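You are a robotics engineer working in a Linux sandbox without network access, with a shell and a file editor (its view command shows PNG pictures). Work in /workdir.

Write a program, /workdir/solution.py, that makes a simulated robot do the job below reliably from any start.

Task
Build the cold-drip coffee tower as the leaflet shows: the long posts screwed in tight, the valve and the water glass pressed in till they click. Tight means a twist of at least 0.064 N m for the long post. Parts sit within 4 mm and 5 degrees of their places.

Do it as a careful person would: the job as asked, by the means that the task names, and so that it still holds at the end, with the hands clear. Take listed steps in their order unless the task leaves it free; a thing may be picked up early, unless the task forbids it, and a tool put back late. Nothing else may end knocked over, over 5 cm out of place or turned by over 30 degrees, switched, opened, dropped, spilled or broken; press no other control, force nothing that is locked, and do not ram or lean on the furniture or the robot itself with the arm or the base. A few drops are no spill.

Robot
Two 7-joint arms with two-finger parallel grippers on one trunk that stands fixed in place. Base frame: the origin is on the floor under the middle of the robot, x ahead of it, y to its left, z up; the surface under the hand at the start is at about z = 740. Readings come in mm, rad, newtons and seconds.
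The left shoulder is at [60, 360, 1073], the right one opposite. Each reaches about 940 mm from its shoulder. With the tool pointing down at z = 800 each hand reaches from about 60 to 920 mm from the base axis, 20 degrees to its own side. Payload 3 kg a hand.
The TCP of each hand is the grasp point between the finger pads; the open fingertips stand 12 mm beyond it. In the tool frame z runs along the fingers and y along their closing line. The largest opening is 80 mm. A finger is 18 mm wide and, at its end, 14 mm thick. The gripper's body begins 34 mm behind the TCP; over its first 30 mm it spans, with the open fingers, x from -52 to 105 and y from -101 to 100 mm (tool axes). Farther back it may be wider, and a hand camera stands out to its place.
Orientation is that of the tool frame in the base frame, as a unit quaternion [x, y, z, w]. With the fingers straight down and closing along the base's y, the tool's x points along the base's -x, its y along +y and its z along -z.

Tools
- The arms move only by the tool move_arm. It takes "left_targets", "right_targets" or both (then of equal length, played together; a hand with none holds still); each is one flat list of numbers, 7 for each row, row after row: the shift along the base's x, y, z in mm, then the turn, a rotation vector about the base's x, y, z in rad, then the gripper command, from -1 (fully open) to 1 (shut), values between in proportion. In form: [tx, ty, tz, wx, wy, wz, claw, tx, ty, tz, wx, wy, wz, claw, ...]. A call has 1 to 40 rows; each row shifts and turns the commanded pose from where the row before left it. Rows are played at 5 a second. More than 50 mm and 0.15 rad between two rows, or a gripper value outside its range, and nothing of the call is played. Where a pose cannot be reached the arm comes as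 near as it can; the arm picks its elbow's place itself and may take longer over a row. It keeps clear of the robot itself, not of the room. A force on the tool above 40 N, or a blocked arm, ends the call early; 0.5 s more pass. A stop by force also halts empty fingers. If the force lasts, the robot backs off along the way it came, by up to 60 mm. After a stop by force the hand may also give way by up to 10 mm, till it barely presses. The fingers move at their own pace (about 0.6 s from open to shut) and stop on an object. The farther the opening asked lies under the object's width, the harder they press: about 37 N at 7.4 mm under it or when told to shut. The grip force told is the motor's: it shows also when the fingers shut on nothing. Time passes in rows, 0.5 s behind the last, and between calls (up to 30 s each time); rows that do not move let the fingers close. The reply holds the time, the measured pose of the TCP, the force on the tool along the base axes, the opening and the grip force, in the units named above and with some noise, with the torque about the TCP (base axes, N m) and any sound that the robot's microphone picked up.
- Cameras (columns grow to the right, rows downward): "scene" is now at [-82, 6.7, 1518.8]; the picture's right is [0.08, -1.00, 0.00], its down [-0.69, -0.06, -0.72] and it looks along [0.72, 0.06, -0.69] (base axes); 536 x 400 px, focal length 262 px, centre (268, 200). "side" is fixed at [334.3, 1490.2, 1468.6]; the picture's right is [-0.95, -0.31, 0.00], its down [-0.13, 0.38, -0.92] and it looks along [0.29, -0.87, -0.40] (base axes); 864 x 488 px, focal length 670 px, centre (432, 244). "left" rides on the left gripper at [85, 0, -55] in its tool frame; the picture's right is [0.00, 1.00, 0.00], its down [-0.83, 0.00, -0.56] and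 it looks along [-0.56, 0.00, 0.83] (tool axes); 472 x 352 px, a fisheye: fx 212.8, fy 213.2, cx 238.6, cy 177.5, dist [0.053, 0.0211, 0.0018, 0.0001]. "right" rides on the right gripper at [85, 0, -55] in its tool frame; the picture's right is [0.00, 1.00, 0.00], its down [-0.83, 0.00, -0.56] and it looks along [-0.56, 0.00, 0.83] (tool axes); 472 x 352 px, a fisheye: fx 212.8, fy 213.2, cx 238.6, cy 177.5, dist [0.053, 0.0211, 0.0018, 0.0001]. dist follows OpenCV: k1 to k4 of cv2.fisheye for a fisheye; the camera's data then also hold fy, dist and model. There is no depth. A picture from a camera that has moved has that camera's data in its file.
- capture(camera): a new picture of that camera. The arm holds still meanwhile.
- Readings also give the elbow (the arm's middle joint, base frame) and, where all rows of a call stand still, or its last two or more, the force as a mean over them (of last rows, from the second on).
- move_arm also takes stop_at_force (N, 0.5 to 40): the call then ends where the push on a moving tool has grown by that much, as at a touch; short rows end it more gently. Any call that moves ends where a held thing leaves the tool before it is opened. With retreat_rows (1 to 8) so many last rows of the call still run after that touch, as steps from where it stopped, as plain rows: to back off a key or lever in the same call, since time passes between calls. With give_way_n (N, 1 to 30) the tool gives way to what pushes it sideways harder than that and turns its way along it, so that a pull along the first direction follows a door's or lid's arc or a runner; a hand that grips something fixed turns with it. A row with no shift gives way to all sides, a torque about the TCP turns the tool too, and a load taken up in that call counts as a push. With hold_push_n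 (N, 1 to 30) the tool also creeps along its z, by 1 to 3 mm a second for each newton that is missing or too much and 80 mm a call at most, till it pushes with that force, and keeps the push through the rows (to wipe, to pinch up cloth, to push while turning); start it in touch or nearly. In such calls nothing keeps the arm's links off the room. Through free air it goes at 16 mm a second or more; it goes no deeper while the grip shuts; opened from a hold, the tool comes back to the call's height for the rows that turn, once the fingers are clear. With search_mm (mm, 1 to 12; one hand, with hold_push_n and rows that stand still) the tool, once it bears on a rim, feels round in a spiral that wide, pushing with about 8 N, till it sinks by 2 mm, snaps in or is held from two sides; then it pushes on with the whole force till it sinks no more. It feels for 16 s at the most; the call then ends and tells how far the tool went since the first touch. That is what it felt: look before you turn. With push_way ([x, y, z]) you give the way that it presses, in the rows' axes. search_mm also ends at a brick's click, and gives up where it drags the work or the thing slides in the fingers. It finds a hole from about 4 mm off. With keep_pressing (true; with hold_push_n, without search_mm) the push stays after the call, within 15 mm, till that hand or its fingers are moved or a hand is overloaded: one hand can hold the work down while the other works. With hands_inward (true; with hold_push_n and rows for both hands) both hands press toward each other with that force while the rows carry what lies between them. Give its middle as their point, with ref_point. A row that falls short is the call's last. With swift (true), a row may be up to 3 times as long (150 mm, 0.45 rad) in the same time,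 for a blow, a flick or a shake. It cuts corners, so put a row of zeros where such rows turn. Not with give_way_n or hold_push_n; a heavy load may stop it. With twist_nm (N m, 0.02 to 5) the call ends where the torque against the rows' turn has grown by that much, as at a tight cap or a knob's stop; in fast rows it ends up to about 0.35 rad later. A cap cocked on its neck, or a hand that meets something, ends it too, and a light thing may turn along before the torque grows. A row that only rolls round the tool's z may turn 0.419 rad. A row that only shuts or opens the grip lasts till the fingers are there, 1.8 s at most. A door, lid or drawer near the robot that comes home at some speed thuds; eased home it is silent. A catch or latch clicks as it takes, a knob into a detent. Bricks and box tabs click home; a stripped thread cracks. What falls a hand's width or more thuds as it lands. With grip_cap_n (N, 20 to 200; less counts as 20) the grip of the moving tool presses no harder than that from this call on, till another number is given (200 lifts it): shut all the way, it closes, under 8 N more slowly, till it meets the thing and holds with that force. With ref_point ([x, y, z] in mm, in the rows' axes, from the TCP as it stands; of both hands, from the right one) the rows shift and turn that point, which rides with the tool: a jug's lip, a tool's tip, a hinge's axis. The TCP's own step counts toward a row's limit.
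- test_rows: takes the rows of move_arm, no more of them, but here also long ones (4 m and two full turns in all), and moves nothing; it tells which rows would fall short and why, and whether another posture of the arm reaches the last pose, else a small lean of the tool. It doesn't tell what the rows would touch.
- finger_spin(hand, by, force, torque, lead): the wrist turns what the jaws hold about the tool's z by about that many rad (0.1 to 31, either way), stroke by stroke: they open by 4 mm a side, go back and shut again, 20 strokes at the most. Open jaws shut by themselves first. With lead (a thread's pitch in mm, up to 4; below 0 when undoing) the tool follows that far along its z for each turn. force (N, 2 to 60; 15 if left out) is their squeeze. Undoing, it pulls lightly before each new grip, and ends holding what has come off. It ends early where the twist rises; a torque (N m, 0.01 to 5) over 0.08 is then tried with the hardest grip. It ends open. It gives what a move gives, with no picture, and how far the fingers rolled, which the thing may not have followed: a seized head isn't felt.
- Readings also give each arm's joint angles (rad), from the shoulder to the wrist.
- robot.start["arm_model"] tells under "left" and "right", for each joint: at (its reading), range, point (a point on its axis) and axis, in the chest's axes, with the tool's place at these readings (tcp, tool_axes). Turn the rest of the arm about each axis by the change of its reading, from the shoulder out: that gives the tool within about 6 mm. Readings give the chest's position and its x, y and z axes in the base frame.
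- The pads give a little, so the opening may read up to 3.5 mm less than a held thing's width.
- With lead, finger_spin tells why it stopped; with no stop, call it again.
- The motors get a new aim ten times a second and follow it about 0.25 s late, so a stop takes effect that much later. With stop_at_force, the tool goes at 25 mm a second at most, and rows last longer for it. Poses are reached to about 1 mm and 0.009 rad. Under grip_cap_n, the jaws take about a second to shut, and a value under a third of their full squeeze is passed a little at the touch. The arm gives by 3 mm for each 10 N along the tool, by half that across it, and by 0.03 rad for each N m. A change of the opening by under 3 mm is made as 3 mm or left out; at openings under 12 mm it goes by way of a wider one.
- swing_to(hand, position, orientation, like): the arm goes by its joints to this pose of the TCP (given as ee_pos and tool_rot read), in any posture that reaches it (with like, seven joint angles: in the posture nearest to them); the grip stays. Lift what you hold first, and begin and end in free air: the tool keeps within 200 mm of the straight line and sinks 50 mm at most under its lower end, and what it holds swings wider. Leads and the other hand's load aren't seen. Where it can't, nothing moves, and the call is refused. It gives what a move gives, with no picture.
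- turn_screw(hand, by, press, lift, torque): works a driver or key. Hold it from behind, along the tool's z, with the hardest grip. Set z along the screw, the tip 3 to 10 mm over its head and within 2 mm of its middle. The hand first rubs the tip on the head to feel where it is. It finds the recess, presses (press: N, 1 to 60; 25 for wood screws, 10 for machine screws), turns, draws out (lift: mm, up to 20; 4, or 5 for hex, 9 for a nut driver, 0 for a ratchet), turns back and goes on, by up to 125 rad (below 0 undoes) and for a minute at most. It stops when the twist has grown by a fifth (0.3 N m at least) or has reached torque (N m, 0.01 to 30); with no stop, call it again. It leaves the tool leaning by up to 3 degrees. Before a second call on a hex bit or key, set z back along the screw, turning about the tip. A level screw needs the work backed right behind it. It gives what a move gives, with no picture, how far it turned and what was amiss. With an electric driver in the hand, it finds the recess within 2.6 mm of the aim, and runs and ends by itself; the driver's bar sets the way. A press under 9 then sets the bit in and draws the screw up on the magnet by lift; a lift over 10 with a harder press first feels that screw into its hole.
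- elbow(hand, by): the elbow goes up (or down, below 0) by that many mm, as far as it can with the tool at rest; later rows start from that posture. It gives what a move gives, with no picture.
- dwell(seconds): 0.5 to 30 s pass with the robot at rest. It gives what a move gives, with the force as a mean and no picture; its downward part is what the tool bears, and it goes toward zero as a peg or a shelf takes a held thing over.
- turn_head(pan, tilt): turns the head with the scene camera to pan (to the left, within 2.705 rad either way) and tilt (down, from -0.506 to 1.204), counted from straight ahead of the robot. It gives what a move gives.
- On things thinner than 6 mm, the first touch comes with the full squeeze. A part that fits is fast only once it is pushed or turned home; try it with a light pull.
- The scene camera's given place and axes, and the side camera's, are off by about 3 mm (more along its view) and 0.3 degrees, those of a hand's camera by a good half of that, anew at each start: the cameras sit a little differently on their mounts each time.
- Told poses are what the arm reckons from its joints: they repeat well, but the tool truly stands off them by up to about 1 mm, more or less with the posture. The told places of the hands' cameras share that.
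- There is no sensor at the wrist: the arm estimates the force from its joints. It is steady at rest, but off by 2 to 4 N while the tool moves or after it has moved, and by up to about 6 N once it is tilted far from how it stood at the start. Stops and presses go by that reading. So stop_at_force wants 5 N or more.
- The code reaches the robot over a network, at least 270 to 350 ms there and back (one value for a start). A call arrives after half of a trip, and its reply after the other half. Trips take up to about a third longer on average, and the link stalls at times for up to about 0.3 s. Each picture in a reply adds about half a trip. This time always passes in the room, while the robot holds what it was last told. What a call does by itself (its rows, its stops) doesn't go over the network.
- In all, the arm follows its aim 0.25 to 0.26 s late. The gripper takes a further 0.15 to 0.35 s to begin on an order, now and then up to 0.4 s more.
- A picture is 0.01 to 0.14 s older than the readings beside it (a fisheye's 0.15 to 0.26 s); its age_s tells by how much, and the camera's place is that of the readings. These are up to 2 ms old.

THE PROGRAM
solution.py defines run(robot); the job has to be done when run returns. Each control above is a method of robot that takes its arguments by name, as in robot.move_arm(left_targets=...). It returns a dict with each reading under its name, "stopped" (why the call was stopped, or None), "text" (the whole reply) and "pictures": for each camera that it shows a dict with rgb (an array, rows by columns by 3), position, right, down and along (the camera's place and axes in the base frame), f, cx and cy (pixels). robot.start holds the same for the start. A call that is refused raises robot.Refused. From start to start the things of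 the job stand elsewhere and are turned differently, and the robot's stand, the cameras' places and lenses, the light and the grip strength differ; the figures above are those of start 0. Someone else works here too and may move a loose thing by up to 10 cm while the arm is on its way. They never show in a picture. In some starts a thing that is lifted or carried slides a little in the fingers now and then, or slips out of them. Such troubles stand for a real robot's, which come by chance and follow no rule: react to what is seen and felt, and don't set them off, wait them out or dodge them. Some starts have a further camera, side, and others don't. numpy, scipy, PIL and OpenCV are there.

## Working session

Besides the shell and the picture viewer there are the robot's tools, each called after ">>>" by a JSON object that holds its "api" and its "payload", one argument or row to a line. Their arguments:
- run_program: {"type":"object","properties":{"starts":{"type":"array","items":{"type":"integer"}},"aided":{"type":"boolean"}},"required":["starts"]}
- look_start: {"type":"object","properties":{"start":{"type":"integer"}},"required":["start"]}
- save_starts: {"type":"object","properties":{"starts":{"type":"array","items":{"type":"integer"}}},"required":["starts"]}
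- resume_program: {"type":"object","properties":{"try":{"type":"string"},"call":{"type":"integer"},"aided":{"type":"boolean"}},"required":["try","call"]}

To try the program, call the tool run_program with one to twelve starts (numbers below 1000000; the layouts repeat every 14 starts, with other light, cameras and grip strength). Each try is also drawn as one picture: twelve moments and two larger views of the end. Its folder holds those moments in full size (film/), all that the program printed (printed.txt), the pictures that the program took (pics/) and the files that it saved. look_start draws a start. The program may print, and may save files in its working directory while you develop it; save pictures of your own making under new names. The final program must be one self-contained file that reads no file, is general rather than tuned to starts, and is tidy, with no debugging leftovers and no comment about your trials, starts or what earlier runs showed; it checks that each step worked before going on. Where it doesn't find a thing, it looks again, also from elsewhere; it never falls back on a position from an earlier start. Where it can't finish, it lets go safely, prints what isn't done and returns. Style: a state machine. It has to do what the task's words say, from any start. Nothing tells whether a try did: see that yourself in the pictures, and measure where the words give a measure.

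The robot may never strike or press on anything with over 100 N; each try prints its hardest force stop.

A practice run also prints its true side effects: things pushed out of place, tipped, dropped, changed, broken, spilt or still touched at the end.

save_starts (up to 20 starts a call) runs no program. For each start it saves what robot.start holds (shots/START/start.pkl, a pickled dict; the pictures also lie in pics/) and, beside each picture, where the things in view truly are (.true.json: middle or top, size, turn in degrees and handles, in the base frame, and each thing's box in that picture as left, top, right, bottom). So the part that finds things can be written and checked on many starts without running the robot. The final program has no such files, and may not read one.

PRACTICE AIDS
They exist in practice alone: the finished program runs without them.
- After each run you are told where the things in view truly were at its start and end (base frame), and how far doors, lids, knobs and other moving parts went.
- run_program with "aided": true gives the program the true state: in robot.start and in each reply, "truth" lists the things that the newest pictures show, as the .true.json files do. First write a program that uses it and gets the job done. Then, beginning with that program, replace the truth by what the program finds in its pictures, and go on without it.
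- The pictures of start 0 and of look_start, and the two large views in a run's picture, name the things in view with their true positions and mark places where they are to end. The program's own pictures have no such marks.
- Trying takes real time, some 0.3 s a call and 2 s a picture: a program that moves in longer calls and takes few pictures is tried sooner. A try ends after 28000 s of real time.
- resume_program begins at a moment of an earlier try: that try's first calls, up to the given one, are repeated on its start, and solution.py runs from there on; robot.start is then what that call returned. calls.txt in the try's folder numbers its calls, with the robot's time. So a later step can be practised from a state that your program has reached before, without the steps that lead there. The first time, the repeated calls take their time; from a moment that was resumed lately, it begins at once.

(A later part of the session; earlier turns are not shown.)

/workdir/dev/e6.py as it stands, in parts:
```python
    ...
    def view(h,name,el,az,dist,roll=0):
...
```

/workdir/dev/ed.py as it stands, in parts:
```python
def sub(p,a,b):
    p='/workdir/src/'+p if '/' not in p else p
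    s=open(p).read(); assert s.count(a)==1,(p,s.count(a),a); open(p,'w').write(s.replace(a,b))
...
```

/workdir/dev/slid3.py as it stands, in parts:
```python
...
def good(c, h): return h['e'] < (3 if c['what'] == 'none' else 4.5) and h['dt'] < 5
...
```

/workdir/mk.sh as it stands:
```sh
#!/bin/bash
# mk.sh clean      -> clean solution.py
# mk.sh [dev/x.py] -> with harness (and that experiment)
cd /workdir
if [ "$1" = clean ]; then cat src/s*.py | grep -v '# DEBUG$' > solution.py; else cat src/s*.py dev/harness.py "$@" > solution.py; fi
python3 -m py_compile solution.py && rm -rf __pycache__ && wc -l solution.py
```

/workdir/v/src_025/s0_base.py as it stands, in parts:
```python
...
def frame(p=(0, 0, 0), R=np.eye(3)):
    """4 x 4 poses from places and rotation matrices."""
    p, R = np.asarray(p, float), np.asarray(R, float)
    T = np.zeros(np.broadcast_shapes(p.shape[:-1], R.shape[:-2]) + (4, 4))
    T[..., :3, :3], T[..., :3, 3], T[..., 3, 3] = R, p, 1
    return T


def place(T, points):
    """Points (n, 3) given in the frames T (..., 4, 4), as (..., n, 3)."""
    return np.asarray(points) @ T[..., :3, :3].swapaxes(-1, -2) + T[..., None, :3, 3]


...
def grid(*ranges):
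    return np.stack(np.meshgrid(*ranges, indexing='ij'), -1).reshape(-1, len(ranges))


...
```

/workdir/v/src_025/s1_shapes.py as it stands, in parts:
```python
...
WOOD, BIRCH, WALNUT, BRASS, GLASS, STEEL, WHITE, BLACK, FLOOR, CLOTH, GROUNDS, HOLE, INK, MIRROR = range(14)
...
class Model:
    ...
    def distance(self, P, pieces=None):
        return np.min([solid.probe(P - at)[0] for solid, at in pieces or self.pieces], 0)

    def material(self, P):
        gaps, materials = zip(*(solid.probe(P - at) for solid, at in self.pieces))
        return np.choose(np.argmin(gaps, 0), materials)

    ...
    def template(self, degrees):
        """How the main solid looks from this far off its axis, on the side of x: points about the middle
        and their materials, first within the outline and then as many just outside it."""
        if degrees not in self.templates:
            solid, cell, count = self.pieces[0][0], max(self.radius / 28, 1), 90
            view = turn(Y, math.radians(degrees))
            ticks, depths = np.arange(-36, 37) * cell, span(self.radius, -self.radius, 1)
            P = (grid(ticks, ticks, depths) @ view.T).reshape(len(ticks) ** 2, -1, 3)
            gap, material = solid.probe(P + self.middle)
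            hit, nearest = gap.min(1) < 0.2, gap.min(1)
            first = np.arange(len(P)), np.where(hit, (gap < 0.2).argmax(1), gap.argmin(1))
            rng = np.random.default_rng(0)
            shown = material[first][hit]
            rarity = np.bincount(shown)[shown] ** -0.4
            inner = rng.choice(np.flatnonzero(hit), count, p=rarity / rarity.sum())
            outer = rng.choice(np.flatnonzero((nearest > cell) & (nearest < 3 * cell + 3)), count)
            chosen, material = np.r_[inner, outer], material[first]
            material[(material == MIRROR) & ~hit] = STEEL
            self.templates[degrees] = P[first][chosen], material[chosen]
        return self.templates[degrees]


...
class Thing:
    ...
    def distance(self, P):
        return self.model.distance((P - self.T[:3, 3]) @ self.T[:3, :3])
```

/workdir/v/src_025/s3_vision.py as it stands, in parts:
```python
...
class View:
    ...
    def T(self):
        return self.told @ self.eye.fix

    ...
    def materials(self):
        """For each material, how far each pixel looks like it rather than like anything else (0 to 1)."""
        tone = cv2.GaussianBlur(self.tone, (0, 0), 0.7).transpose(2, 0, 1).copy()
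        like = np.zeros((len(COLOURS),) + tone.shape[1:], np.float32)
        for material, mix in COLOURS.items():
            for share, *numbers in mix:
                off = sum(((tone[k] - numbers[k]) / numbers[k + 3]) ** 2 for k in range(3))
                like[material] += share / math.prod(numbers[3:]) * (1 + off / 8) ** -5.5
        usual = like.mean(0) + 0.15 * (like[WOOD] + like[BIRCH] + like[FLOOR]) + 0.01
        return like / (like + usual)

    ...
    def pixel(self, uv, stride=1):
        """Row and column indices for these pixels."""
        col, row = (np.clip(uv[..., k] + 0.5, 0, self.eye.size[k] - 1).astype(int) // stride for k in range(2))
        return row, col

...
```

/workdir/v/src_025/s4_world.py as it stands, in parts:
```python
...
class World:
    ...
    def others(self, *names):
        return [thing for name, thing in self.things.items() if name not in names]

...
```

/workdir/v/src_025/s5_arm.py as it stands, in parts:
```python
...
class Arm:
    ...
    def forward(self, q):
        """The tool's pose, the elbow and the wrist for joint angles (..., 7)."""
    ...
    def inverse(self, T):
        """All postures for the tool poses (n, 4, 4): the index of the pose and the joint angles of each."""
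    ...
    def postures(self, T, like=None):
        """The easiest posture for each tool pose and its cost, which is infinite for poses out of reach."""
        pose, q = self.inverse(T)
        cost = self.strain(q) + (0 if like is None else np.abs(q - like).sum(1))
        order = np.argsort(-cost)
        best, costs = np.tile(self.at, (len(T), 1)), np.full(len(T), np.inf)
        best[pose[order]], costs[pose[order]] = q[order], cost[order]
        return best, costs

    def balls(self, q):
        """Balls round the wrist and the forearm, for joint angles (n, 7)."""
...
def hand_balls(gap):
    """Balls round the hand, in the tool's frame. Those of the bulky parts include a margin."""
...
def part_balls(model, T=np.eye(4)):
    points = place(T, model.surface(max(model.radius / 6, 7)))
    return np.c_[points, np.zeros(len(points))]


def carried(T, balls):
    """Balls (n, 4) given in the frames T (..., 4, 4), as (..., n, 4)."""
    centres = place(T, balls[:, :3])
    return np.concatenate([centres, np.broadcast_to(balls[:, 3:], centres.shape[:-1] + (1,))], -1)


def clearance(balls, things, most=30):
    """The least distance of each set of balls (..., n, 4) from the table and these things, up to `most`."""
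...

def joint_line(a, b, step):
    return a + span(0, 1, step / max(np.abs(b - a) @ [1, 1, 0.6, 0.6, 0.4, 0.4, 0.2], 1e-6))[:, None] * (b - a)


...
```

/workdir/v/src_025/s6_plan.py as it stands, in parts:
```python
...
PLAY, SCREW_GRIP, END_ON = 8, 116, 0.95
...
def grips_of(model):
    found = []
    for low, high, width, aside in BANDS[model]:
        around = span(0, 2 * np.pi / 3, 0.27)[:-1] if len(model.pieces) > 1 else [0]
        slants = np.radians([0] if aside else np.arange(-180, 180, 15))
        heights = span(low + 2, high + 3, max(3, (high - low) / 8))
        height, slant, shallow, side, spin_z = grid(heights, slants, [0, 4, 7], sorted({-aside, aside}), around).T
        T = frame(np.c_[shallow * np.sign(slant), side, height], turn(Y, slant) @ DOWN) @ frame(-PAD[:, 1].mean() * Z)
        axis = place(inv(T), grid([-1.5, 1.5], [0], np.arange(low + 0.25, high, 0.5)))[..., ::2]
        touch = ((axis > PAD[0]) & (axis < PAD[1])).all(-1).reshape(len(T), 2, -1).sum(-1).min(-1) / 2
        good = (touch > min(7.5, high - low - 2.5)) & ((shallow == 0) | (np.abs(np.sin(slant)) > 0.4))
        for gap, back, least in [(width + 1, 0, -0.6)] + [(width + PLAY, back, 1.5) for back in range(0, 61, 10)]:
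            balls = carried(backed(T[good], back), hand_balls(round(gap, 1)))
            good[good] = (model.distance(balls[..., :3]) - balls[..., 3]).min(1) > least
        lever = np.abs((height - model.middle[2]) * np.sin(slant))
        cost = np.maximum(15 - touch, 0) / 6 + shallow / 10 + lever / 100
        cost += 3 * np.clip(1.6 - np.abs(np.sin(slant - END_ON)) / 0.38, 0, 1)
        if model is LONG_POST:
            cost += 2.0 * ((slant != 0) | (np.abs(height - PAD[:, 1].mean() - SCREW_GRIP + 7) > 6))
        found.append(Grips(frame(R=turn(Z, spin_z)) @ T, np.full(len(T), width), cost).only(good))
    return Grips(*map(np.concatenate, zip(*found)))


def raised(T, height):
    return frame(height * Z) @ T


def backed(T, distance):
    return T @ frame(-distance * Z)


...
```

```bash
cd /workdir; cat src/s8_job.py
```

```text
# ------------------------------------------------------------------------------------------------ the job

PATIENCE = 10


class Groping:
    """Where a seat may truly be, against where it was seen, as tries at it fail."""

    def __init__(self, play, turns):
        errors = np.random.default_rng(0).normal(size=(900, 3)) * np.resize([1, 1, 2], (900, 1)) * (0.5 + 0.4 * play)
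        self.poses = frame(errors * [1, 1, 0], turn(Z, errors[:, 2] / 62 * turns))
        self.play, self.marks, self.chance, self.best = play, circle_of_three(0) * np.array(turns), np.ones(900), np.eye(4)
        self.catches = np.array([self.caught(T) for T in self.poses])

    def caught(self, T):
        return norm((place(self.poses, self.marks) - place(T, self.marks))[..., :2], axis=-1).max(-1) < self.play

    def rule_out(self, T):
        self.chance[self.caught(T)] *= 0.15
        self.best = self.poses[(self.catches @ self.chance).argmax()]


class Job:
    """The state machine: each state is a method that gives the next one."""

    def __init__(self, robot):
        self.hands, self.world = [Hand(robot, side) for side in ('right', 'left')], World()
        self.hand, self.name, self.hold, self.target, self.seating = self.hands[0], 'base', None, None, False
        self.troubles, self.moves, self.turned = Counter(), Counter(), {}
        self.unforeseen, self.down = LOOSE_PARTS[1:], Z

    def run(self, state):
        while state:
            try:
                save_state(self, state)  # DEBUG
                state = state()
            except Trouble as trouble:
                print(f'{self.name}: {trouble}')
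                self.troubles[self.name] += 1
                state = self.recover if self.troubles[self.name] < PATIENCE + 3 else self.give_up

    def use(self, hand):
        for other in self.hands:
            if other is not hand:
                other.park(self.world.others())
        self.hand = hand or self.hand

    def nearest_hand(self, point):
        return min(self.hands, key=lambda hand: norm(hand.arm.shoulder - point))

    def look(self):
        """Takes a picture with the working hand and finds its load in it."""
        hand, view = self.hand, self.hand.look()
        downs, self.down = np.array([self.down, -hand.T[2, :3]]), -hand.T[2, :3]
        if hand.load:
            if hand.gap < SHUT_GAP:
                raise Trouble('it has slipped out')
            thing = fit_held(hand.held, view, self.world.others(), downs)
            note('load', (inv(hand.T) @ thing.T)[:3, 3] - hand.load.T[:3, 3], np.degrees(angle_between(thing.axis, hand.held.axis)), 'gap', hand.gap, against_truth(thing)) if against_truth(thing) or norm(thing.middle - hand.held.middle) > 1 else None  # DEBUG
            hand.load, view.held = thing.at(inv(hand.T) @ thing.T), [thing]
        return view

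    def lost(self, why):
        """Puts the part's place in doubt, so that it will be looked for."""
        self.hand.load = None
        self.world.doubt(self.name)
        self.turned.pop(self.name, None)
        return Trouble(why)

    def toll(self, places):
        """Loads are carried low and well within the table's front edge."""
        within = (places - self.world.table.T[:3, 3]) @ self.world.table.T[:3, 0]
        return np.maximum(places[..., 2] - TABLE_Z - 70, 0) / 30 + np.interp(within, [0, 20, 60], [60, 4, 0])

    def back_off(self, distance=60):
        """Draws the empty hand back along its fingers, or else upwards."""
        hand, T = self.hand, self.hand.aim
        ways = np.array([backed(T, distance), raised(backed(T, distance / 2), distance / 2), raised(T, distance)])
        room = np.min([clearance(carried(T + share * (ways - T), hand.balls()), self.world.others(), 5)
                       for share in (0.2, 0.4, 0.7, 1)], 0)
        hand.move(ways[(np.where(hand.arm.postures(ways, hand.q)[1] < np.inf, room, -99) - [0, 1, 1.5]).argmax()], 15)

    def widest_gap(self, tool, width):
        """The opening that leaves as much room between the fingers as round them."""
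        plays = np.array([PLAY, 11, 15, 22])
        gaps = np.minimum(width + plays, FULL_GAP)
        poses = np.array([backed(tool, back) for back in (0, 15, 30, 50)])
        room = [clearance(carried(poses, hand_balls(round(gap))), self.world.others(self.name), 12).min() for gap in gaps]
        return gaps[np.minimum(plays / 2, room).argmax()]

    def let_go(self):
        hand = self.hand
        self.world.put(hand.held)
        hand.grip(self.widest_gap(hand.T, max(self.hold.width, hand.gap)))
        hand.load = None
        self.back_off()

    def survey(self):
        """Looks over the whole table, from further places if something is missing."""
        unknown, views = [Thing('unknown', Model(Block((0, -800, 0), (800, 800, 160))), frame((480, 0, TABLE_Z)))], []
        for x, ys in ((700, (120, 380)), (620, (20, 260)), (760, (220, 500))):
            for hand in self.hands:
                for y in ys:
                    views += hand.scan(np.array([x, y * hand.arm.outward, 0]), unknown)
                hand.park(unknown)
                balance([view for view in views if view.eye is hand.eye])
            if not self.world.understand(views):
                break
        check_truth(self.world)  # DEBUG
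        return self.draw_base if self.world.table else self.give_up

    def draw_base(self):
        """Draws the base a little nearer by its recess, if its holes are too far off."""
        shift, hold = plan_base(self.world, self.hands)
        note('shift', shift, hold.cost)  # DEBUG
        if norm(shift) == 0 or not hold.hand or self.moves['base']:
            return self.choose
        self.use(hold.hand)
        hand, start = self.hand, self.world['base'].T
        hand.set_gap(hold.width + PLAY)
        hand.travel(raised(hold.tool, 60), self.world.others())
        self.world.refit_tower([self.look()])
        tool = self.world['base'].T @ inv(start) @ hold.tool
        hand.move(raised(tool, 12), 20)
        hand.move(tool, 3, stop_at_force=8)
        if hand.near(tool, 3):
            self.moves['base'] += 1
            hand.move(frame(shift + 4 * unit(shift)) @ tool, 5, stop_at_force=25)
            hand.move(frame(-3 * unit(shift)) @ hand.T, 5)
        self.world.set_base(frame((hand.T - tool)[:3, 3]) @ self.world['base'].T)
        hand.move(raised(hand.T, 90), 25)
        base, views = self.world['base'], [self.look()]
        base, sureness = best_pose(base, *guesses(BASE, base.middle, 0), views, self.world.others('base'), flat=True)
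        note('base', sureness, base.middle - self.world['base'].middle)  # DEBUG
        if sureness < SURE:
            return self.survey
        self.world.set_base(base.T)
        return self.choose

    def choose(self):
        """Plans the next step of the leaflet, or a move that makes room for it or for a later one."""
        world, left = self.world, [name for name in STEPS if name not in self.world.built]
        if not left or max(self.troubles.values(), default=0) >= PATIENCE:
            return self.finish
        for self.name in left:
            if self.name not in world.things and (self.name == left[0] or self.troubles[self.name] < 3):
                return self.search
        self.name = name = left[0]
        if name in self.turned:
            return self.reach_post
        while world.built and self.unforeseen:
            if state := self.foresee(self.unforeseen[0]):
                return state
            self.unforeseen.pop(0)
        seat = world.seat(name)
        self.hold, self.target = plan(world, self.hands, world[name], seat, world.others(name))
        self.seating = self.target is seat
        note('plan', name, describe(self.hold), 'seat' if self.seating else self.target.middle)  # DEBUG
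        if state := self.grasp if self.hold.hand else self.make_room(name):
            return state
        self.troubles[name] += 2
        raise self.lost('no hand can get at it')

    def plan_aside(self, name, without=(), shun=None):
        world = self.world
        return plan(world, self.hands, world[name], world.seat(name), world.others(name, *without), world.later(name), shun)

    def take_on(self, name, hold, target):
        """Makes moving a part aside the next thing to do, if there is a hold for that."""
        if not hold.hand or self.moves[name] > 5:
            return None
        note('aside', name, describe(hold), target.middle)  # DEBUG
        self.name, self.hold, self.target, self.seating = name, hold, target, False
        self.moves[name] += 1
        return self.grasp

    def foresee(self, name):
        """Plans to move a part now if the tower would be in the way of getting it later."""
        world = self.world
        if name not in world.things:
            return None
        cost = plan(world, self.hands, world[name], world.seat(name), world.later(name))[0].cost
        note('foresee', name, cost) if cost > 6 else None  # DEBUG
        if cost < 10:
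            return None
        hold, target = self.plan_aside(name)
        if hold.cost < cost - 2:
            return self.take_on(name, hold, target)
        return self.make_room(name) if cost == np.inf else None

    def make_room(self, name):
        """Plans to move a loose neighbour that keeps the hands from a part, or else to roll the part nearer."""
        world, spot = self.world, self.world[name].middle
        loose = [thing for thing in world.others(name, *world.built) if thing.name in LOOSE_PARTS]
        for other in sorted(loose, key=lambda thing: norm(thing.middle - spot))[:3]:
            if self.plan_aside(name, [other.name])[0].hand:
                if state := self.take_on(other.name, *self.plan_aside(other.name, shun=spot)):
                    return state
        if self.moves[name] > 3 or not plan_rolling(self.nearest_hand(spot), world[name], world.others(name)):
            return None
        self.name = name
        self.moves[name] += 1
        return self.roll_nearer

    def roll_nearer(self):
        """Rolls a part that lies out of reach a little nearer, under the fingertips."""
        world, name = self.world, self.name
        self.use(self.nearest_hand(world[name].middle))
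        hand, (poses, _) = self.hand, plan_rolling(self.hand, world[name], world.others(name))
        hand.set_gap(PLAY)
        hand.travel(backed(poses[0], 65), world.others())
        self.follow([self.look()])
        stroke = plan_rolling(hand, world[name], world.others(name))
        if not stroke:
            raise Trouble('it cannot be rolled')
        poses, rolled = stroke
        hand.feel(raised(backed(poses[0], 12), 6))
        hand.play(np.r_[line(hand.aim, poses[0], 2), poses], rest=2, stop_at_force=25)
        note('rolled', (hand.T - poses[-1])[:3, 3], rolled.middle - world[name].middle, REC.last[hand.side + '_contact_force'])  # DEBUG
        hand.move(raised(hand.T, 10), 2)
        world.put(rolled)
        self.back_off()
        world.doubt(name)
        return self.search

    def search(self):
        """Looks for a part: first where it was thought to be or where the hand is, then all over the table."""
        world, name, views = self.world, self.name, []
        first = world.doubted[name].middle if name in world.doubted else self.hand.T[:3, 3]
        points = [first] + sorted(grid([680], [-380, -130, 130, 380], [0]), key=lambda point: norm(point - first))
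        for point in points:
            self.use(self.nearest_hand(point) if views else self.hand)
            views += self.hand.scan(point, world.others() + list(world.doubted.values()))
            if views and not world.find([name], views, least=SURE + 0.08 * (point is not points[-1])):
                note('found', world.debug[-1])  # DEBUG
                check_truth(world, name)  # DEBUG
                return self.found
        self.troubles[name] += 2
        raise Trouble('it is nowhere to be seen')

    def found(self):
        """Goes on with a part that has been found, which may be in its seat after all."""
        world, name = self.world, self.name
        off = world[name].middle - world.seat(name).middle
        if name == list(STEPS)[len(world.built)] and world[name].axis[2] > 0.996 and norm(off[:2]) < 3:
            if name in LONG_POSTS and off[2] < THREAD + 3:
                self.turned[name] = FREE_RUN
            elif name not in DISCS and not STEPS[name].clicks and off[2] < 4.5:
                return self.accept
        return self.choose

    def follow(self, views):
        """Makes sure that the part still lies much as it did."""
        world, name = self.world, self.name
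        before = world[name]
        sureness = world.follow(name, views, 0.1 + 0.05 * self.troubles[name])
        if sureness < SURE - 0.08:
            raise self.lost('it is no longer there')
        if norm(world[name].middle - before.middle) > 6 or angle_between(world[name].axis, before.axis) > 0.2:
            raise self.lost('it lies otherwise than it did')

    def grasp(self):
        """Goes to the part, looking as it gets nearer, and shuts the fingers on it."""
        world, name, hold = self.world, self.name, self.hold
        self.use(hold.hand)
        hand, grip, tool, views = self.hand, inv(hold.part) @ hold.tool, hold.tool, []
        hand.tried.append(tool)
        hand.set_gap(self.widest_gap(tool, hold.width))
        hand.travel(backed(tool, 70), self.world.others())
        for back in (35, 15):
            views.append(self.look())
            self.follow(views)
            part = alike(world[name].T, PARTS[name], hold.part)
            tool = part @ grip
            hand.feel(backed(tool, back))
        hand.move(tool, 4, stop_at_force=8)
        if not hand.near(tool, 4):
            raise Trouble('the fingers met something')
        self.look()
        load = world[name].at(frame((inv(tool) @ hand.T)[1, 3] * Y) @ inv(hand.T) @ part)
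        at = (inv(tool) @ hand.T)[:3, 3]  # DEBUG
        hand.grip(hold.width + 3)
        hand.grip(0)
        note('gap', hand.gap - hold.width, at)  # DEBUG
        if not -5 < hand.gap - hold.width < 3:
            hand.grip(hold.width + PLAY)
            raise self.lost('the fingers did not close on it as they should')
        hand.load = load
        del world.things[name]
        return self.lift

    def lift(self):
        """Raises the load well clear of what is round it, further if it has slid down in the fingers."""
        hand = self.hand
        for margin in (15, 5, 5):
            stopped = hand.move(raised(hand.aim, rise(hand.held, self.world.others()) + margin), 10)
            view = self.look()
            if stopped:
                raise Trouble(stopped)
            if rise(hand.held, self.world.others()) < 12:
                break
        held = view.held.pop()
        hand.load = held.at(inv(hand.T) @ right_way_round(held, [view], self.world.others(), 0.1).T)
        return self.carry

    def carry(self):
        """Takes the load to a little above where it goes."""
        hand, things = self.hand, self.world.others()
        hold = plan_setting(hand, self.target, things)
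        note('setting', describe(hold))  # DEBUG
        if not hold.hand:
            return self.find_rest
        self.target = self.target.at(hold.part)
        hand.tried.append(hold.tool)
        hand.travel(raised(hold.tool, rise(self.target, things) + 22), things, self.toll)
        return self.insert if self.seating else self.lay

    def find_rest(self):
        """Chooses a place to lay the load down: so that it rests, or else in any way."""
        hand, things = self.hand, self.world.others()
        self.moves[self.name] += 1
        failed = None if self.seating else self.target.middle
        for shun, rests in ((failed, None), (None, None), (None, {slant: slant for slant in range(0, 181, 15)})):
            stops = [stop for stop, _ in resting_places(self.world, hand.held, things, [hand], shun, rests)]
            costs = [plan_setting(hand, stop, things).cost for stop in stops]
            if min(costs, default=np.inf) < np.inf and self.moves[self.name] < 2 * PATIENCE:
                self.target, self.seating = stops[np.argmin(costs)], False
                return self.carry
        return self.give_up

    def lay(self):
        """Sets the load down on a flat top."""
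        hand = self.hand
        self.look()
        hand.feel(raised(alike(self.target.T, self.target.model, hand.held.T) @ inv(hand.load.T), 6))
        hand.lower(25, 5)
        self.let_go()
        self.world.doubt(self.name)
        return self.search

    def insert(self):
        """Lowers the load into its seat. Where it meets a rim, it tries the likeliest spot that is left."""
        hand, name, step, views = self.hand, self.name, STEPS[self.name], []
        for height in (rise(self.target, self.world.others()), step.depth + 6):
            views.append(self.look())
            seat = alike(self.world.true_seat(name, views), PARTS[name], hand.held.T)
            hand.feel(raised(seat @ inv(hand.load.T), height))
        self.target, groping, hand.heard = self.target.at(seat), Groping(step.play, name in DISCS), ''
        force, entry = (11, 7) if name in DISCS else (7, 3.5)
        for _ in range(16):
            hand.feel(raised(seat @ groping.best @ inv(hand.load.T), step.depth + 4))
            touched = hand.lower(step.depth + 14, force)
            note('peck', groping.best[:2, 3], np.degrees(groping.best[1, 0]), '->', (inv(seat) @ hand.held.T)[:3, 3], touched)  # DEBUG
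            if touched and self.height() < step.depth - entry:
                return self.press
            groping.rule_out(inv(seat) @ hand.held.T)
            hand.move(raised(hand.aim, max(step.depth + 5 - self.height(), 5)), 5)
            self.look()
        raise Trouble('it does not go in')

    def height(self):
        """How high the load is above its seat."""
        return (self.hand.held.T - self.target.T)[2, 3]

    def home(self, slack):
        """Whether the load has clicked or, if it is not one that clicks, is down to within some slack."""
        if STEPS[self.name].clicks:
            return 'snap' in self.hand.heard
        return self.height() < slack + THREAD * (self.name in LONG_POSTS)

    def press(self):
        """Pushes the load, which has entered its seat, home."""
        hand, step = self.hand, STEPS[self.name]
        for force in (30, 34, 37) if step.clicks else (12, 18):
            if not self.home(2.5):
                hand.lower(self.height() + 20, force)
                hand.move(raised(hand.T, 0.5))
                note('press', self.height())  # DEBUG
        if not self.home(max(3.5, 0.3 * step.depth)):
            raise Trouble('it does not go home')
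        if self.name in LONG_POSTS:
            self.turned[self.name] = 0
            return self.reach_post
        self.let_go()
        return self.accept if step.clicks else self.check

    def reach_post(self):
        """Brings a hand straight above a long post that stands in its hole."""
        world, name, hand = self.world, self.name, self.hand
        if hand.load:
            world.set_base(frame((hand.held.T - world.seat(name).T)[:3, 3]) @ world['base'].T)
            if angle_between(hand.T[:3, 2], -Z) < 0.05 and norm((hand.T - hand.held.T)[:2, 3]) < 4:
                hand.load = None
                world.put(world.seat(name))
                return self.screw
            self.let_go()
        world.put(world.seat(name))
        hold = plan_screwing(self.hands, world[name], world.others(name))
        if not hold.hand:
            raise Trouble('no hand can get above it')
        self.use(hold.hand)
        self.hand.set_gap(34)
        self.hand.travel(raised(hold.tool, 50), self.world.others())
        world.refit_tower([self.look()])
        world.put(world.seat(name))
        self.hand.feel(frame(world[name].T[:3, 3] - hold.part[:3, 3]) @ hold.tool)
        return self.screw

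    def wind_back(self):
        """Opens the fingers round the post and rolls the hand back as far as it goes."""
        hand = self.hand
        hand.grip(28)
        hand.roll(hand.roll_room()[0])
        hand.move(frame(self.world[self.name].T[:3, 3] + SCREW_GRIP * Z, axes(-Z, hand.T[:3, 0])), 5)

    def screw(self):
        """Turns a long post down, stroke by stroke, as far as it surely runs free."""
        hand, name = self.hand, self.name
        while self.turned[name] < FREE_RUN - 0.3:
            self.wind_back()
            hand.grip(0)
            if abs(hand.gap - 14) > 3:
                hand.grip(28)
                raise self.lost('it is not between the fingers')
            angle = hand.roll(min(hand.roll_room()[1], FREE_RUN - self.turned[name]), 0.3, PITCH)
            self.turned[name] += angle
            note('stroke', angle, hand.T[:3, 3] - self.world[name].T[:3, 3]) if norm((hand.T - self.world[name].T)[:2, 3]) > 1.5 or angle < 2 else None  # DEBUG
            if angle < 0.2:
                raise Trouble('the hand cannot turn it')
        return self.tighten

    def tighten(self):
        """Turns a long post on till its twist rises, and then again to see that it goes no further."""
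        hand, name = self.hand, self.name
        for _ in range(8):
            self.wind_back()
            reply = hand.call('finger_spin', hand=hand.side, by=4, force=20, torque=TIGHT, lead=PITCH)
            hand.set_gap(hand.gap)
            self.turned[name] += reply['fingers rolled']
            note('spin', reply['fingers rolled'], self.turned[name], reply['strokes'], hand.T[:3, 3] - self.world[name].T[:3, 3])  # DEBUG
            self.world.set_base(frame((hand.T - self.world[name].T)[:3, 3]) @ self.world['base'].T)
            self.world.put(self.world.seat(name))
            if 'twist' in (reply['stopped'] or '') and reply['fingers rolled'] < 0.6:
                self.back_off()
                return self.accept
        raise self.lost('it does not get tight')

    def check(self):
        """Looks whether a part sits in its seat, and if in doubt from all round."""
        world, name, hand = self.world, self.name, self.hand
        if world.sits(name, [self.look()]) or world.sits(name, hand.scan(world['base'].middle, self.world.others())):
            return self.accept
        raise self.lost('it is not in its seat')

    def accept(self):
        """Counts a part as built."""
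        world, name = self.world, self.name
        world.built.append(name)
        world.put(world.seat(name))
        for hand in self.hands:
            hand.tried.clear()
        if name in LONG_POSTS:
            world.refit_tower([self.look()])
        check_truth(world, name)  # DEBUG
        return self.choose

    def recover(self):
        """Gets the hand free after a step has gone wrong. A load is tried once more and then laid down."""
        hand = self.hand
        if hand.load and hand.gap < SHUT_GAP:
            self.lost('it has slipped out')
        if hand.load:
            hand.move(raised(hand.aim, rise(hand.held, self.world.others())), 10)
            self.look()
            again = self.seating and self.troubles[self.name] % 2 and self.troubles[self.name] < PATIENCE
            return self.carry if again else self.find_rest
        if not self.world.table:
            return self.survey if self.troubles[self.name] < 3 else self.give_up
        if self.name in self.turned:
            hand.grip(28)
        if clearance(carried(hand.T, hand.balls()), self.world.others()) < 20:
            self.back_off(40)
        return self.choose

    def finish(self):
        self.use(None)
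        return self.report

    def give_up(self):
        """Sets down what is held, right where the hand is, and draws the hands back as far as that works."""
        with suppress(Trouble):
            if self.hand.load:
                for _ in range(10):
                    if self.hand.lower(50, 5):
                        break
                self.let_go()
            if self.world.table:
                self.use(None)
        return self.report

    def report(self):
        left = [name for name in STEPS if name not in self.world.built]
        print('Not done: ' + ', '.join(left) if left else 'The tower is built.')


def run(robot):
    robot = Recorder(robot)  # DEBUG
    if resume(robot): return  # DEBUG
    job = Job(robot)
    job.run(job.survey)
```

```bash
cd /workdir; cp -r src v/src_027; grep -n 'clearance(carried(' src/*.py | cut -c1-170; grep -n 'materials\[' src/*.py dev/harness.py | cut -c1-170; grep -n 'carried\|clearance' dev/harness.py; cat dev/ed.py
```

```text
src/s5_arm.py:136:        return np.minimum(clearance(carried(arm.forward(q)[0], balls), things), clearance(arm.balls(q), things))
src/s6_plan.py:78:    clear = clearance(carried(raised(thing.T, heights[:, None]), part_balls(thing.model)), things) > 10
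src/s6_plan.py:95:        room = clearance(carried(raised(backed(T[live], back), up), hand_balls(round(width + play, 1))), things, 7)
src/s6_plan.py:130:        score = clearance(carried(frame(points), air), things, 40) / 10 - np.maximum(reach - 640, 0) / 50
src/s6_plan.py:145:        fits[:] = clearance(carried(frame(spots[:, :3]), balls), things, 13) > 12
src/s6_plan.py:191:    room = np.min([clearance(carried(frame(share * shifts), rim), things) for share in (0.5, 1)], 0)
src/s6_plan.py:208:    free = np.cumprod(clearance(carried(frame(np.outer(np.arange(25), inward)), wall), things, 2) > 0).sum()
src/s6_plan.py:215:        room = clearance(carried(poses, hand_balls(PLAY)), things, 8).min()
src/s7_hand.py:148:            if cost < 1 and min(clearance(carried(poses, self.balls()), things).min(), clearance(self.arm.balls(q), things)[0]) > 22:
src/s8_job.py:79:        room = np.min([clearance(carried(T + share * (ways - T), hand.balls()), self.world.others(), 5)
src/s8_job.py:88:        room = [clearance(carried(poses, hand_balls(round(gap))), self.world.others(self.name), 12).min() for gap in gaps]
src/s8_job.py:481:        if clearance(carried(hand.T, hand.balls()), self.world.others()) < 20:
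src/s3_vision.py:153:        agree = (2 * self.materials[(material,) + self.pixel(uv)] - 1) * seen
src/s3_vision.py:179:        inside = self.materials[(material[:, None],) + self.pixel(lines)]
src/s3_vision.py:255:        total += weight * cv2.blur(view.materials[material], (blur, blur))[view.pixel(uv)]
src/s3_vision.py:315:        look = np.stack([-cv2.blur(view.tone[..., 0], (3, 3)), 2 * cv2.blur(view.materials[BRASS], (9, 9))])
def sub(p,a,b):
    p='/workdir/src/'+p if '/' not in p else p
    s=open(p).read(); assert s.count(a)==1,(p,s.count(a),a); open(p,'w').write(s.replace(a,b))
def cut(p,a,b,new):
    """replace from the start of a up to (not including) b"""
    p='/workdir/src/'+p if '/' not in p else p
    s=open(p).read(); assert s.count(a)==1,(p,s.count(a),a); i=s.index(a); j=s.index(b,i+1) if b else len(s); open(p,'w').write(s[:i]+new+s[j:])
```

```bash
cd /workdir; ./py - <<'EOF'
from ed import *
import re
sub('s5_arm.py','''def carried(T, balls):
    """Balls (n, 4) given in the frames T (..., 4, 4), as (..., n, 4)."""
    centres = place(T, balls[:, :3])
    return np.concatenate([centres, np.broadcast_to(balls[:, 3:], centres.shape[:-1] + (1,))], -1)


''','')
sub('s5_arm.py','''def joint_line(a, b, step):''','''def room_at(poses, balls, things, most=30):
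    """The clearance of one set of balls (n, 4) in each of these poses."""
    batches = np.array_split(poses, len(poses) * len(balls) // 200000 + 1)
    radii = np.c_[np.zeros((len(balls), 3)), balls[:, 3]]
    return np.concatenate([clearance(place(T, balls[:, :3]) @ np.eye(3, 4) + radii, things, most) for T in batches])


def joint_line(a, b, step):''')
sub('s5_arm.py','clearance(carried(arm.forward(q)[0], balls), things)','room_at(arm.forward(q)[0], balls, things)')
sub('s5_arm.py','''        pose, q = self.inverse(T)
''','''        if len(T) > 1000:
            return tuple(map(np.concatenate, zip(*(self.postures(half, like) for half in np.array_split(T, 2)))))
        pose, q = self.inverse(T)
''')
sub('s6_plan.py','''            balls = carried(backed(T[good], back), hand_balls(round(gap, 1)))
            good[good] = (model.distance(balls[..., :3]) - balls[..., 3]).min(1) > least''','''            balls = hand_balls(round(gap, 1))
            good[good] = (model.distance(place(backed(T[good], back), balls[:, :3])) - balls[:, 3]).min(1) > least''')
sub('s6_plan.py','clearance(carried(raised(thing.T, heights[:, None]), part_balls(thing.model)), things)','room_at(raised(thing.T, heights[:, None]), part_balls(thing.model), things)')
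sub('s6_plan.py','clearance(carried(raised(backed(T[live], back), up), hand_balls(round(width + play, 1))), things, 7)','room_at(raised(backed(T[live], back), up), hand_balls(round(width + play, 1)), things, 7)')
sub('s6_plan.py','clearance(carried(frame(points), air), things, 40)','room_at(frame(points), air, things, 40)')
sub('s6_plan.py','clearance(carried(frame(spots[:, :3]), balls), things, 13)','room_at(frame(spots[:, :3]), balls, things, 13)')
sub('s6_plan.py','clearance(carried(frame(share * shifts), rim), things)','room_at(frame(share * shifts), rim, things)')
sub('s6_plan.py','clearance(carried(frame(np.outer(np.arange(25), inward)), wall), things, 2)','room_at(frame(np.outer(np.arange(25), inward)), wall, things, 2)')
sub('s6_plan.py','clearance(carried(poses, hand_balls(PLAY)), things, 8)','room_at(poses, hand_balls(PLAY), things, 8)')
sub('s7_hand.py','clearance(carried(poses, self.balls()), things)','room_at(poses, self.balls(), things)')
sub('s8_job.py','''np.min([clearance(carried(T + share * (ways - T), hand.balls()), self.world.others(), 5)
                       for share in (0.2, 0.4, 0.7, 1)], 0)''','''np.min([room_at(T + share * (ways - T), hand.balls(), self.world.others(), 5) for share in (0.2, 0.4, 0.7, 1)], 0)''')
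sub('s8_job.py','clearance(carried(poses, hand_balls(round(gap))), self.world.others(self.name), 12)','room_at(poses, hand_balls(round(gap)), self.world.others(self.name), 12)')
sub('s8_job.py','clearance(carried(hand.T, hand.balls()), self.world.others()) < 20','room_at(hand.T[None], hand.balls(), self.world.others())[0] < 20')
sub('s3_vision.py','''anything else (0 to 1)."""''','''anything else (0 to 255)."""''')
sub('s3_vision.py','return like / (like + usual)','return (255 * like / (like + usual) + 0.5).astype(np.uint8)')
sub('s3_vision.py','(2 * self.materials[(material,) + self.pixel(uv)] - 1)','(self.materials[(material,) + self.pixel(uv)] / 127.5 - 1)')
sub('s3_vision.py','inside = self.materials[(material[:, None],) + self.pixel(lines)]','inside = self.materials[(material[:, None],) + self.pixel(lines)] / 255')
sub('s3_vision.py','cv2.blur(view.materials[material], (blur, blur))','cv2.blur(view.materials[material] / 255, (blur, blur))')
sub('s3_vision.py','2 * cv2.blur(view.materials[BRASS], (9, 9))','cv2.blur(view.materials[BRASS] / 127.5, (9, 9))')
sub('s1_shapes.py','''            P = (grid(ticks, ticks, depths) @ view.T).reshape(len(ticks) ** 2, -1, 3)
''','''            P = (grid(ticks, ticks, depths) @ view.T).reshape(len(ticks) ** 2, -1, 3)
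''')
EOF
grep -n 'carried' src/*.py dev/harness.py; (time ./py replay.py 027_start57 1) 2>&1 | tail -12
```

```text
src/s3_vision.py:70:    """A picture of a hand's camera. `held` is what the hand carried at the time."""
src/s8_job.py:71:        """Loads are carried low and well within the table's front edge."""
after import 89 MB
The tower is built.
survey 87s 188MB | draw_base 1s 49MB | choose 30s 76MB | grasp 14s 60MB | lift 11s 119MB | carry 12s 33MB | insert 42s 86MB | press 0s 20MB | check 9s 57MB | accept 1s 50MB | reach_post 0s 14MB | screw 0s 14MB | tighten 0s 14MB | finish 0s 27MB | report 0s 20MB |
total 208s, peak rss 294 MB, kept 20

real	3m29.555s
user	3m27.019s
sys	0m1.664s
```

```bash
cd /workdir; ./mk.sh; df -h /workdir | tail -1; cat dev/harness.py | head -80
```

```text
2257 solution.py
/dev/vda        252G  8.0G   74G  10% /


# ---- dev harness (never part of the final file)
import pickle as _pk, time as _tm, traceback as _tb
np.set_printoptions(suppress=True, precision=2, linewidth=200)
REC = None
def note(*a):
    out = ['%.2f' % x if isinstance(x, (float, np.floating)) else str(x).replace('  ', ' ').replace('[ ', '[') for x in a]
    if REC is None: return print(*out)
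    print(('%d %.0fs' % (REC.n, REC.time)) if a[0] == '==' else '    ', *out, file=REC.notes, flush=True)
def describe(h):
    if h.cost == np.inf: return 'NONE'
    G = inv(h.part) @ h.tool
    return '%s c%.1f tilt%.0f phi%.0f h%.0f' % (h.hand.side[0], h.cost, np.degrees(angle_between(h.tool[:3, 2], -Z)), np.degrees(np.arctan2(G[2, 0], -G[2, 2])), (G @ [0, 0, 3.5, 1])[2])
TN = {'base': 'tower base', 'flask': 'coffee flask', 'valve': 'drip valve', 'lid': 'walnut lid'}
def check_truth(w, name=None):
    if REC is None: return
    REC.dump(w)
    tt = REC.truth['things'] if isinstance(REC.truth, dict) and REC.truth else REC.truth
    out = []
    for n in ([name, 'base'] if name else PARTS):
        c = [t for t in tt if t['name'] == TN.get(n, n.rstrip(' 123'))]
        if c and n in w.things:
            t = min(c, key=lambda t: norm(w[n].middle - t['centre'])); e = t['centre'] - w[n].middle
            if name or norm(e) > 3: out.append('%s %s %d' % (n, e.round(1), t['tilt']))
    if out: note('TRUTH', *out)
def against_truth(thing):
    if REC is None or not REC.truth: return ''
    tt = REC.truth['things'] if isinstance(REC.truth, dict) else REC.truth
    c = [t for t in tt if t['name'] == TN.get(thing.name, thing.name.rstrip(' 123'))]
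    if not c: return ''
    t = min(c, key=lambda t: norm(thing.middle - t['centre'])); e = t['centre'] - thing.middle; d = t['tilt'] - np.degrees(angle_between(thing.axis, Z))
    yaw = (t['yaw'] + {'top shelf': 150}.get(thing.name, 90) - np.degrees(np.arctan2(thing.T[1, 0], thing.T[0, 0])) + 60) % 120 - 60 if thing.name in DISCS else 0
    return 'WRONG %s tilt %.0f yaw %.1f' % (e.round(1), d, yaw) if norm(e) > 3 or abs(d) > 3 or abs(yaw) > 1.3 else ''
def _named():
    return {k: v for k, v in globals().items() if isinstance(v, Model) or (isinstance(v, type) and v.__module__ == Model.__module__)}
class _P(_pk.Pickler):
    def persistent_id(s, o):
        if isinstance(o, Recorder): return 'REC'
        if isinstance(o, (Model, type)): return s.names.get(id(o))
class _U(_pk.Unpickler):
    def persistent_load(s, k): return REC if k == 'REC' else globals()[k]
def save_state(job, state):
    note('==', state.__name__, job.name)
    keep = [(h.eye, h.eye.hands, h.eye.rays, h.eye.rim) for h in job.hands]
    for e, *_ in keep: e.hands, e.rays, e.rim = {}, None, None
    with open('states.pkl', 'ab') as f:
        p = _P(f); p.names = {id(v): k for k, v in _named().items()}; p.dump((REC.n, state.__name__, job))
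    for e, a, b, c in keep: e.hands, e.rays, e.rim = a, b, c
def load_states(folder):
    out = []
    with open(folder + '/states.pkl', 'rb') as f:
        while True:
            try: out.append(_U(f).load())
            except EOFError: return out
def revive(job):
    for h in job.hands:
        e = h.eye
        if hasattr(h, 'arm') and not hasattr(h.arm, 'bulge'):
            a = h.arm; a.outward = np.sign(a.shoulder[1]); a.bulge = a.outward * np.sign(np.cross(a.wrist - a.tool[:3, 3], a.tool[:3, 2]) @ a.axis[5]); h.tried = []
        xy = (grid(np.arange(e.shape[0]), np.arange(e.shape[1]))[:, ::-1] * 2 + 0.5 - e.centre) / e.focal
        angles = np.linspace(0, 1.6, 200); angle = np.interp(norm(xy, axis=1), e.bend(angles), angles)
        e.rays = np.c_[unit(xy) * np.sin(angle)[:, None], np.cos(angle)]; e.rim = angle > 1.06
    return job
RESUME = None
def resume(robot):
    if RESUME is None: return False
    folder, call = RESUME[:2]
    n, name, job = [s for s in load_states(folder) if s[0] == call][RESUME[2] if len(RESUME) > 2 else 0]
    REC.n = call; revive(job)
    if 'experiment' in globals(): experiment(job)
    else: job.run(getattr(job, name))
    return True
class Recorder:
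    def __init__(s, robot):
        global REC
        REC = s
        s._r, s.start, s.Refused, s.f, s.n, s.time, s.truth = robot, robot.start, robot.Refused, open('log.pkl', 'wb'), 0, 0, {}
        s.notes = open('notes.txt', 'w')
        s.keep('start', {}, robot.start)
```

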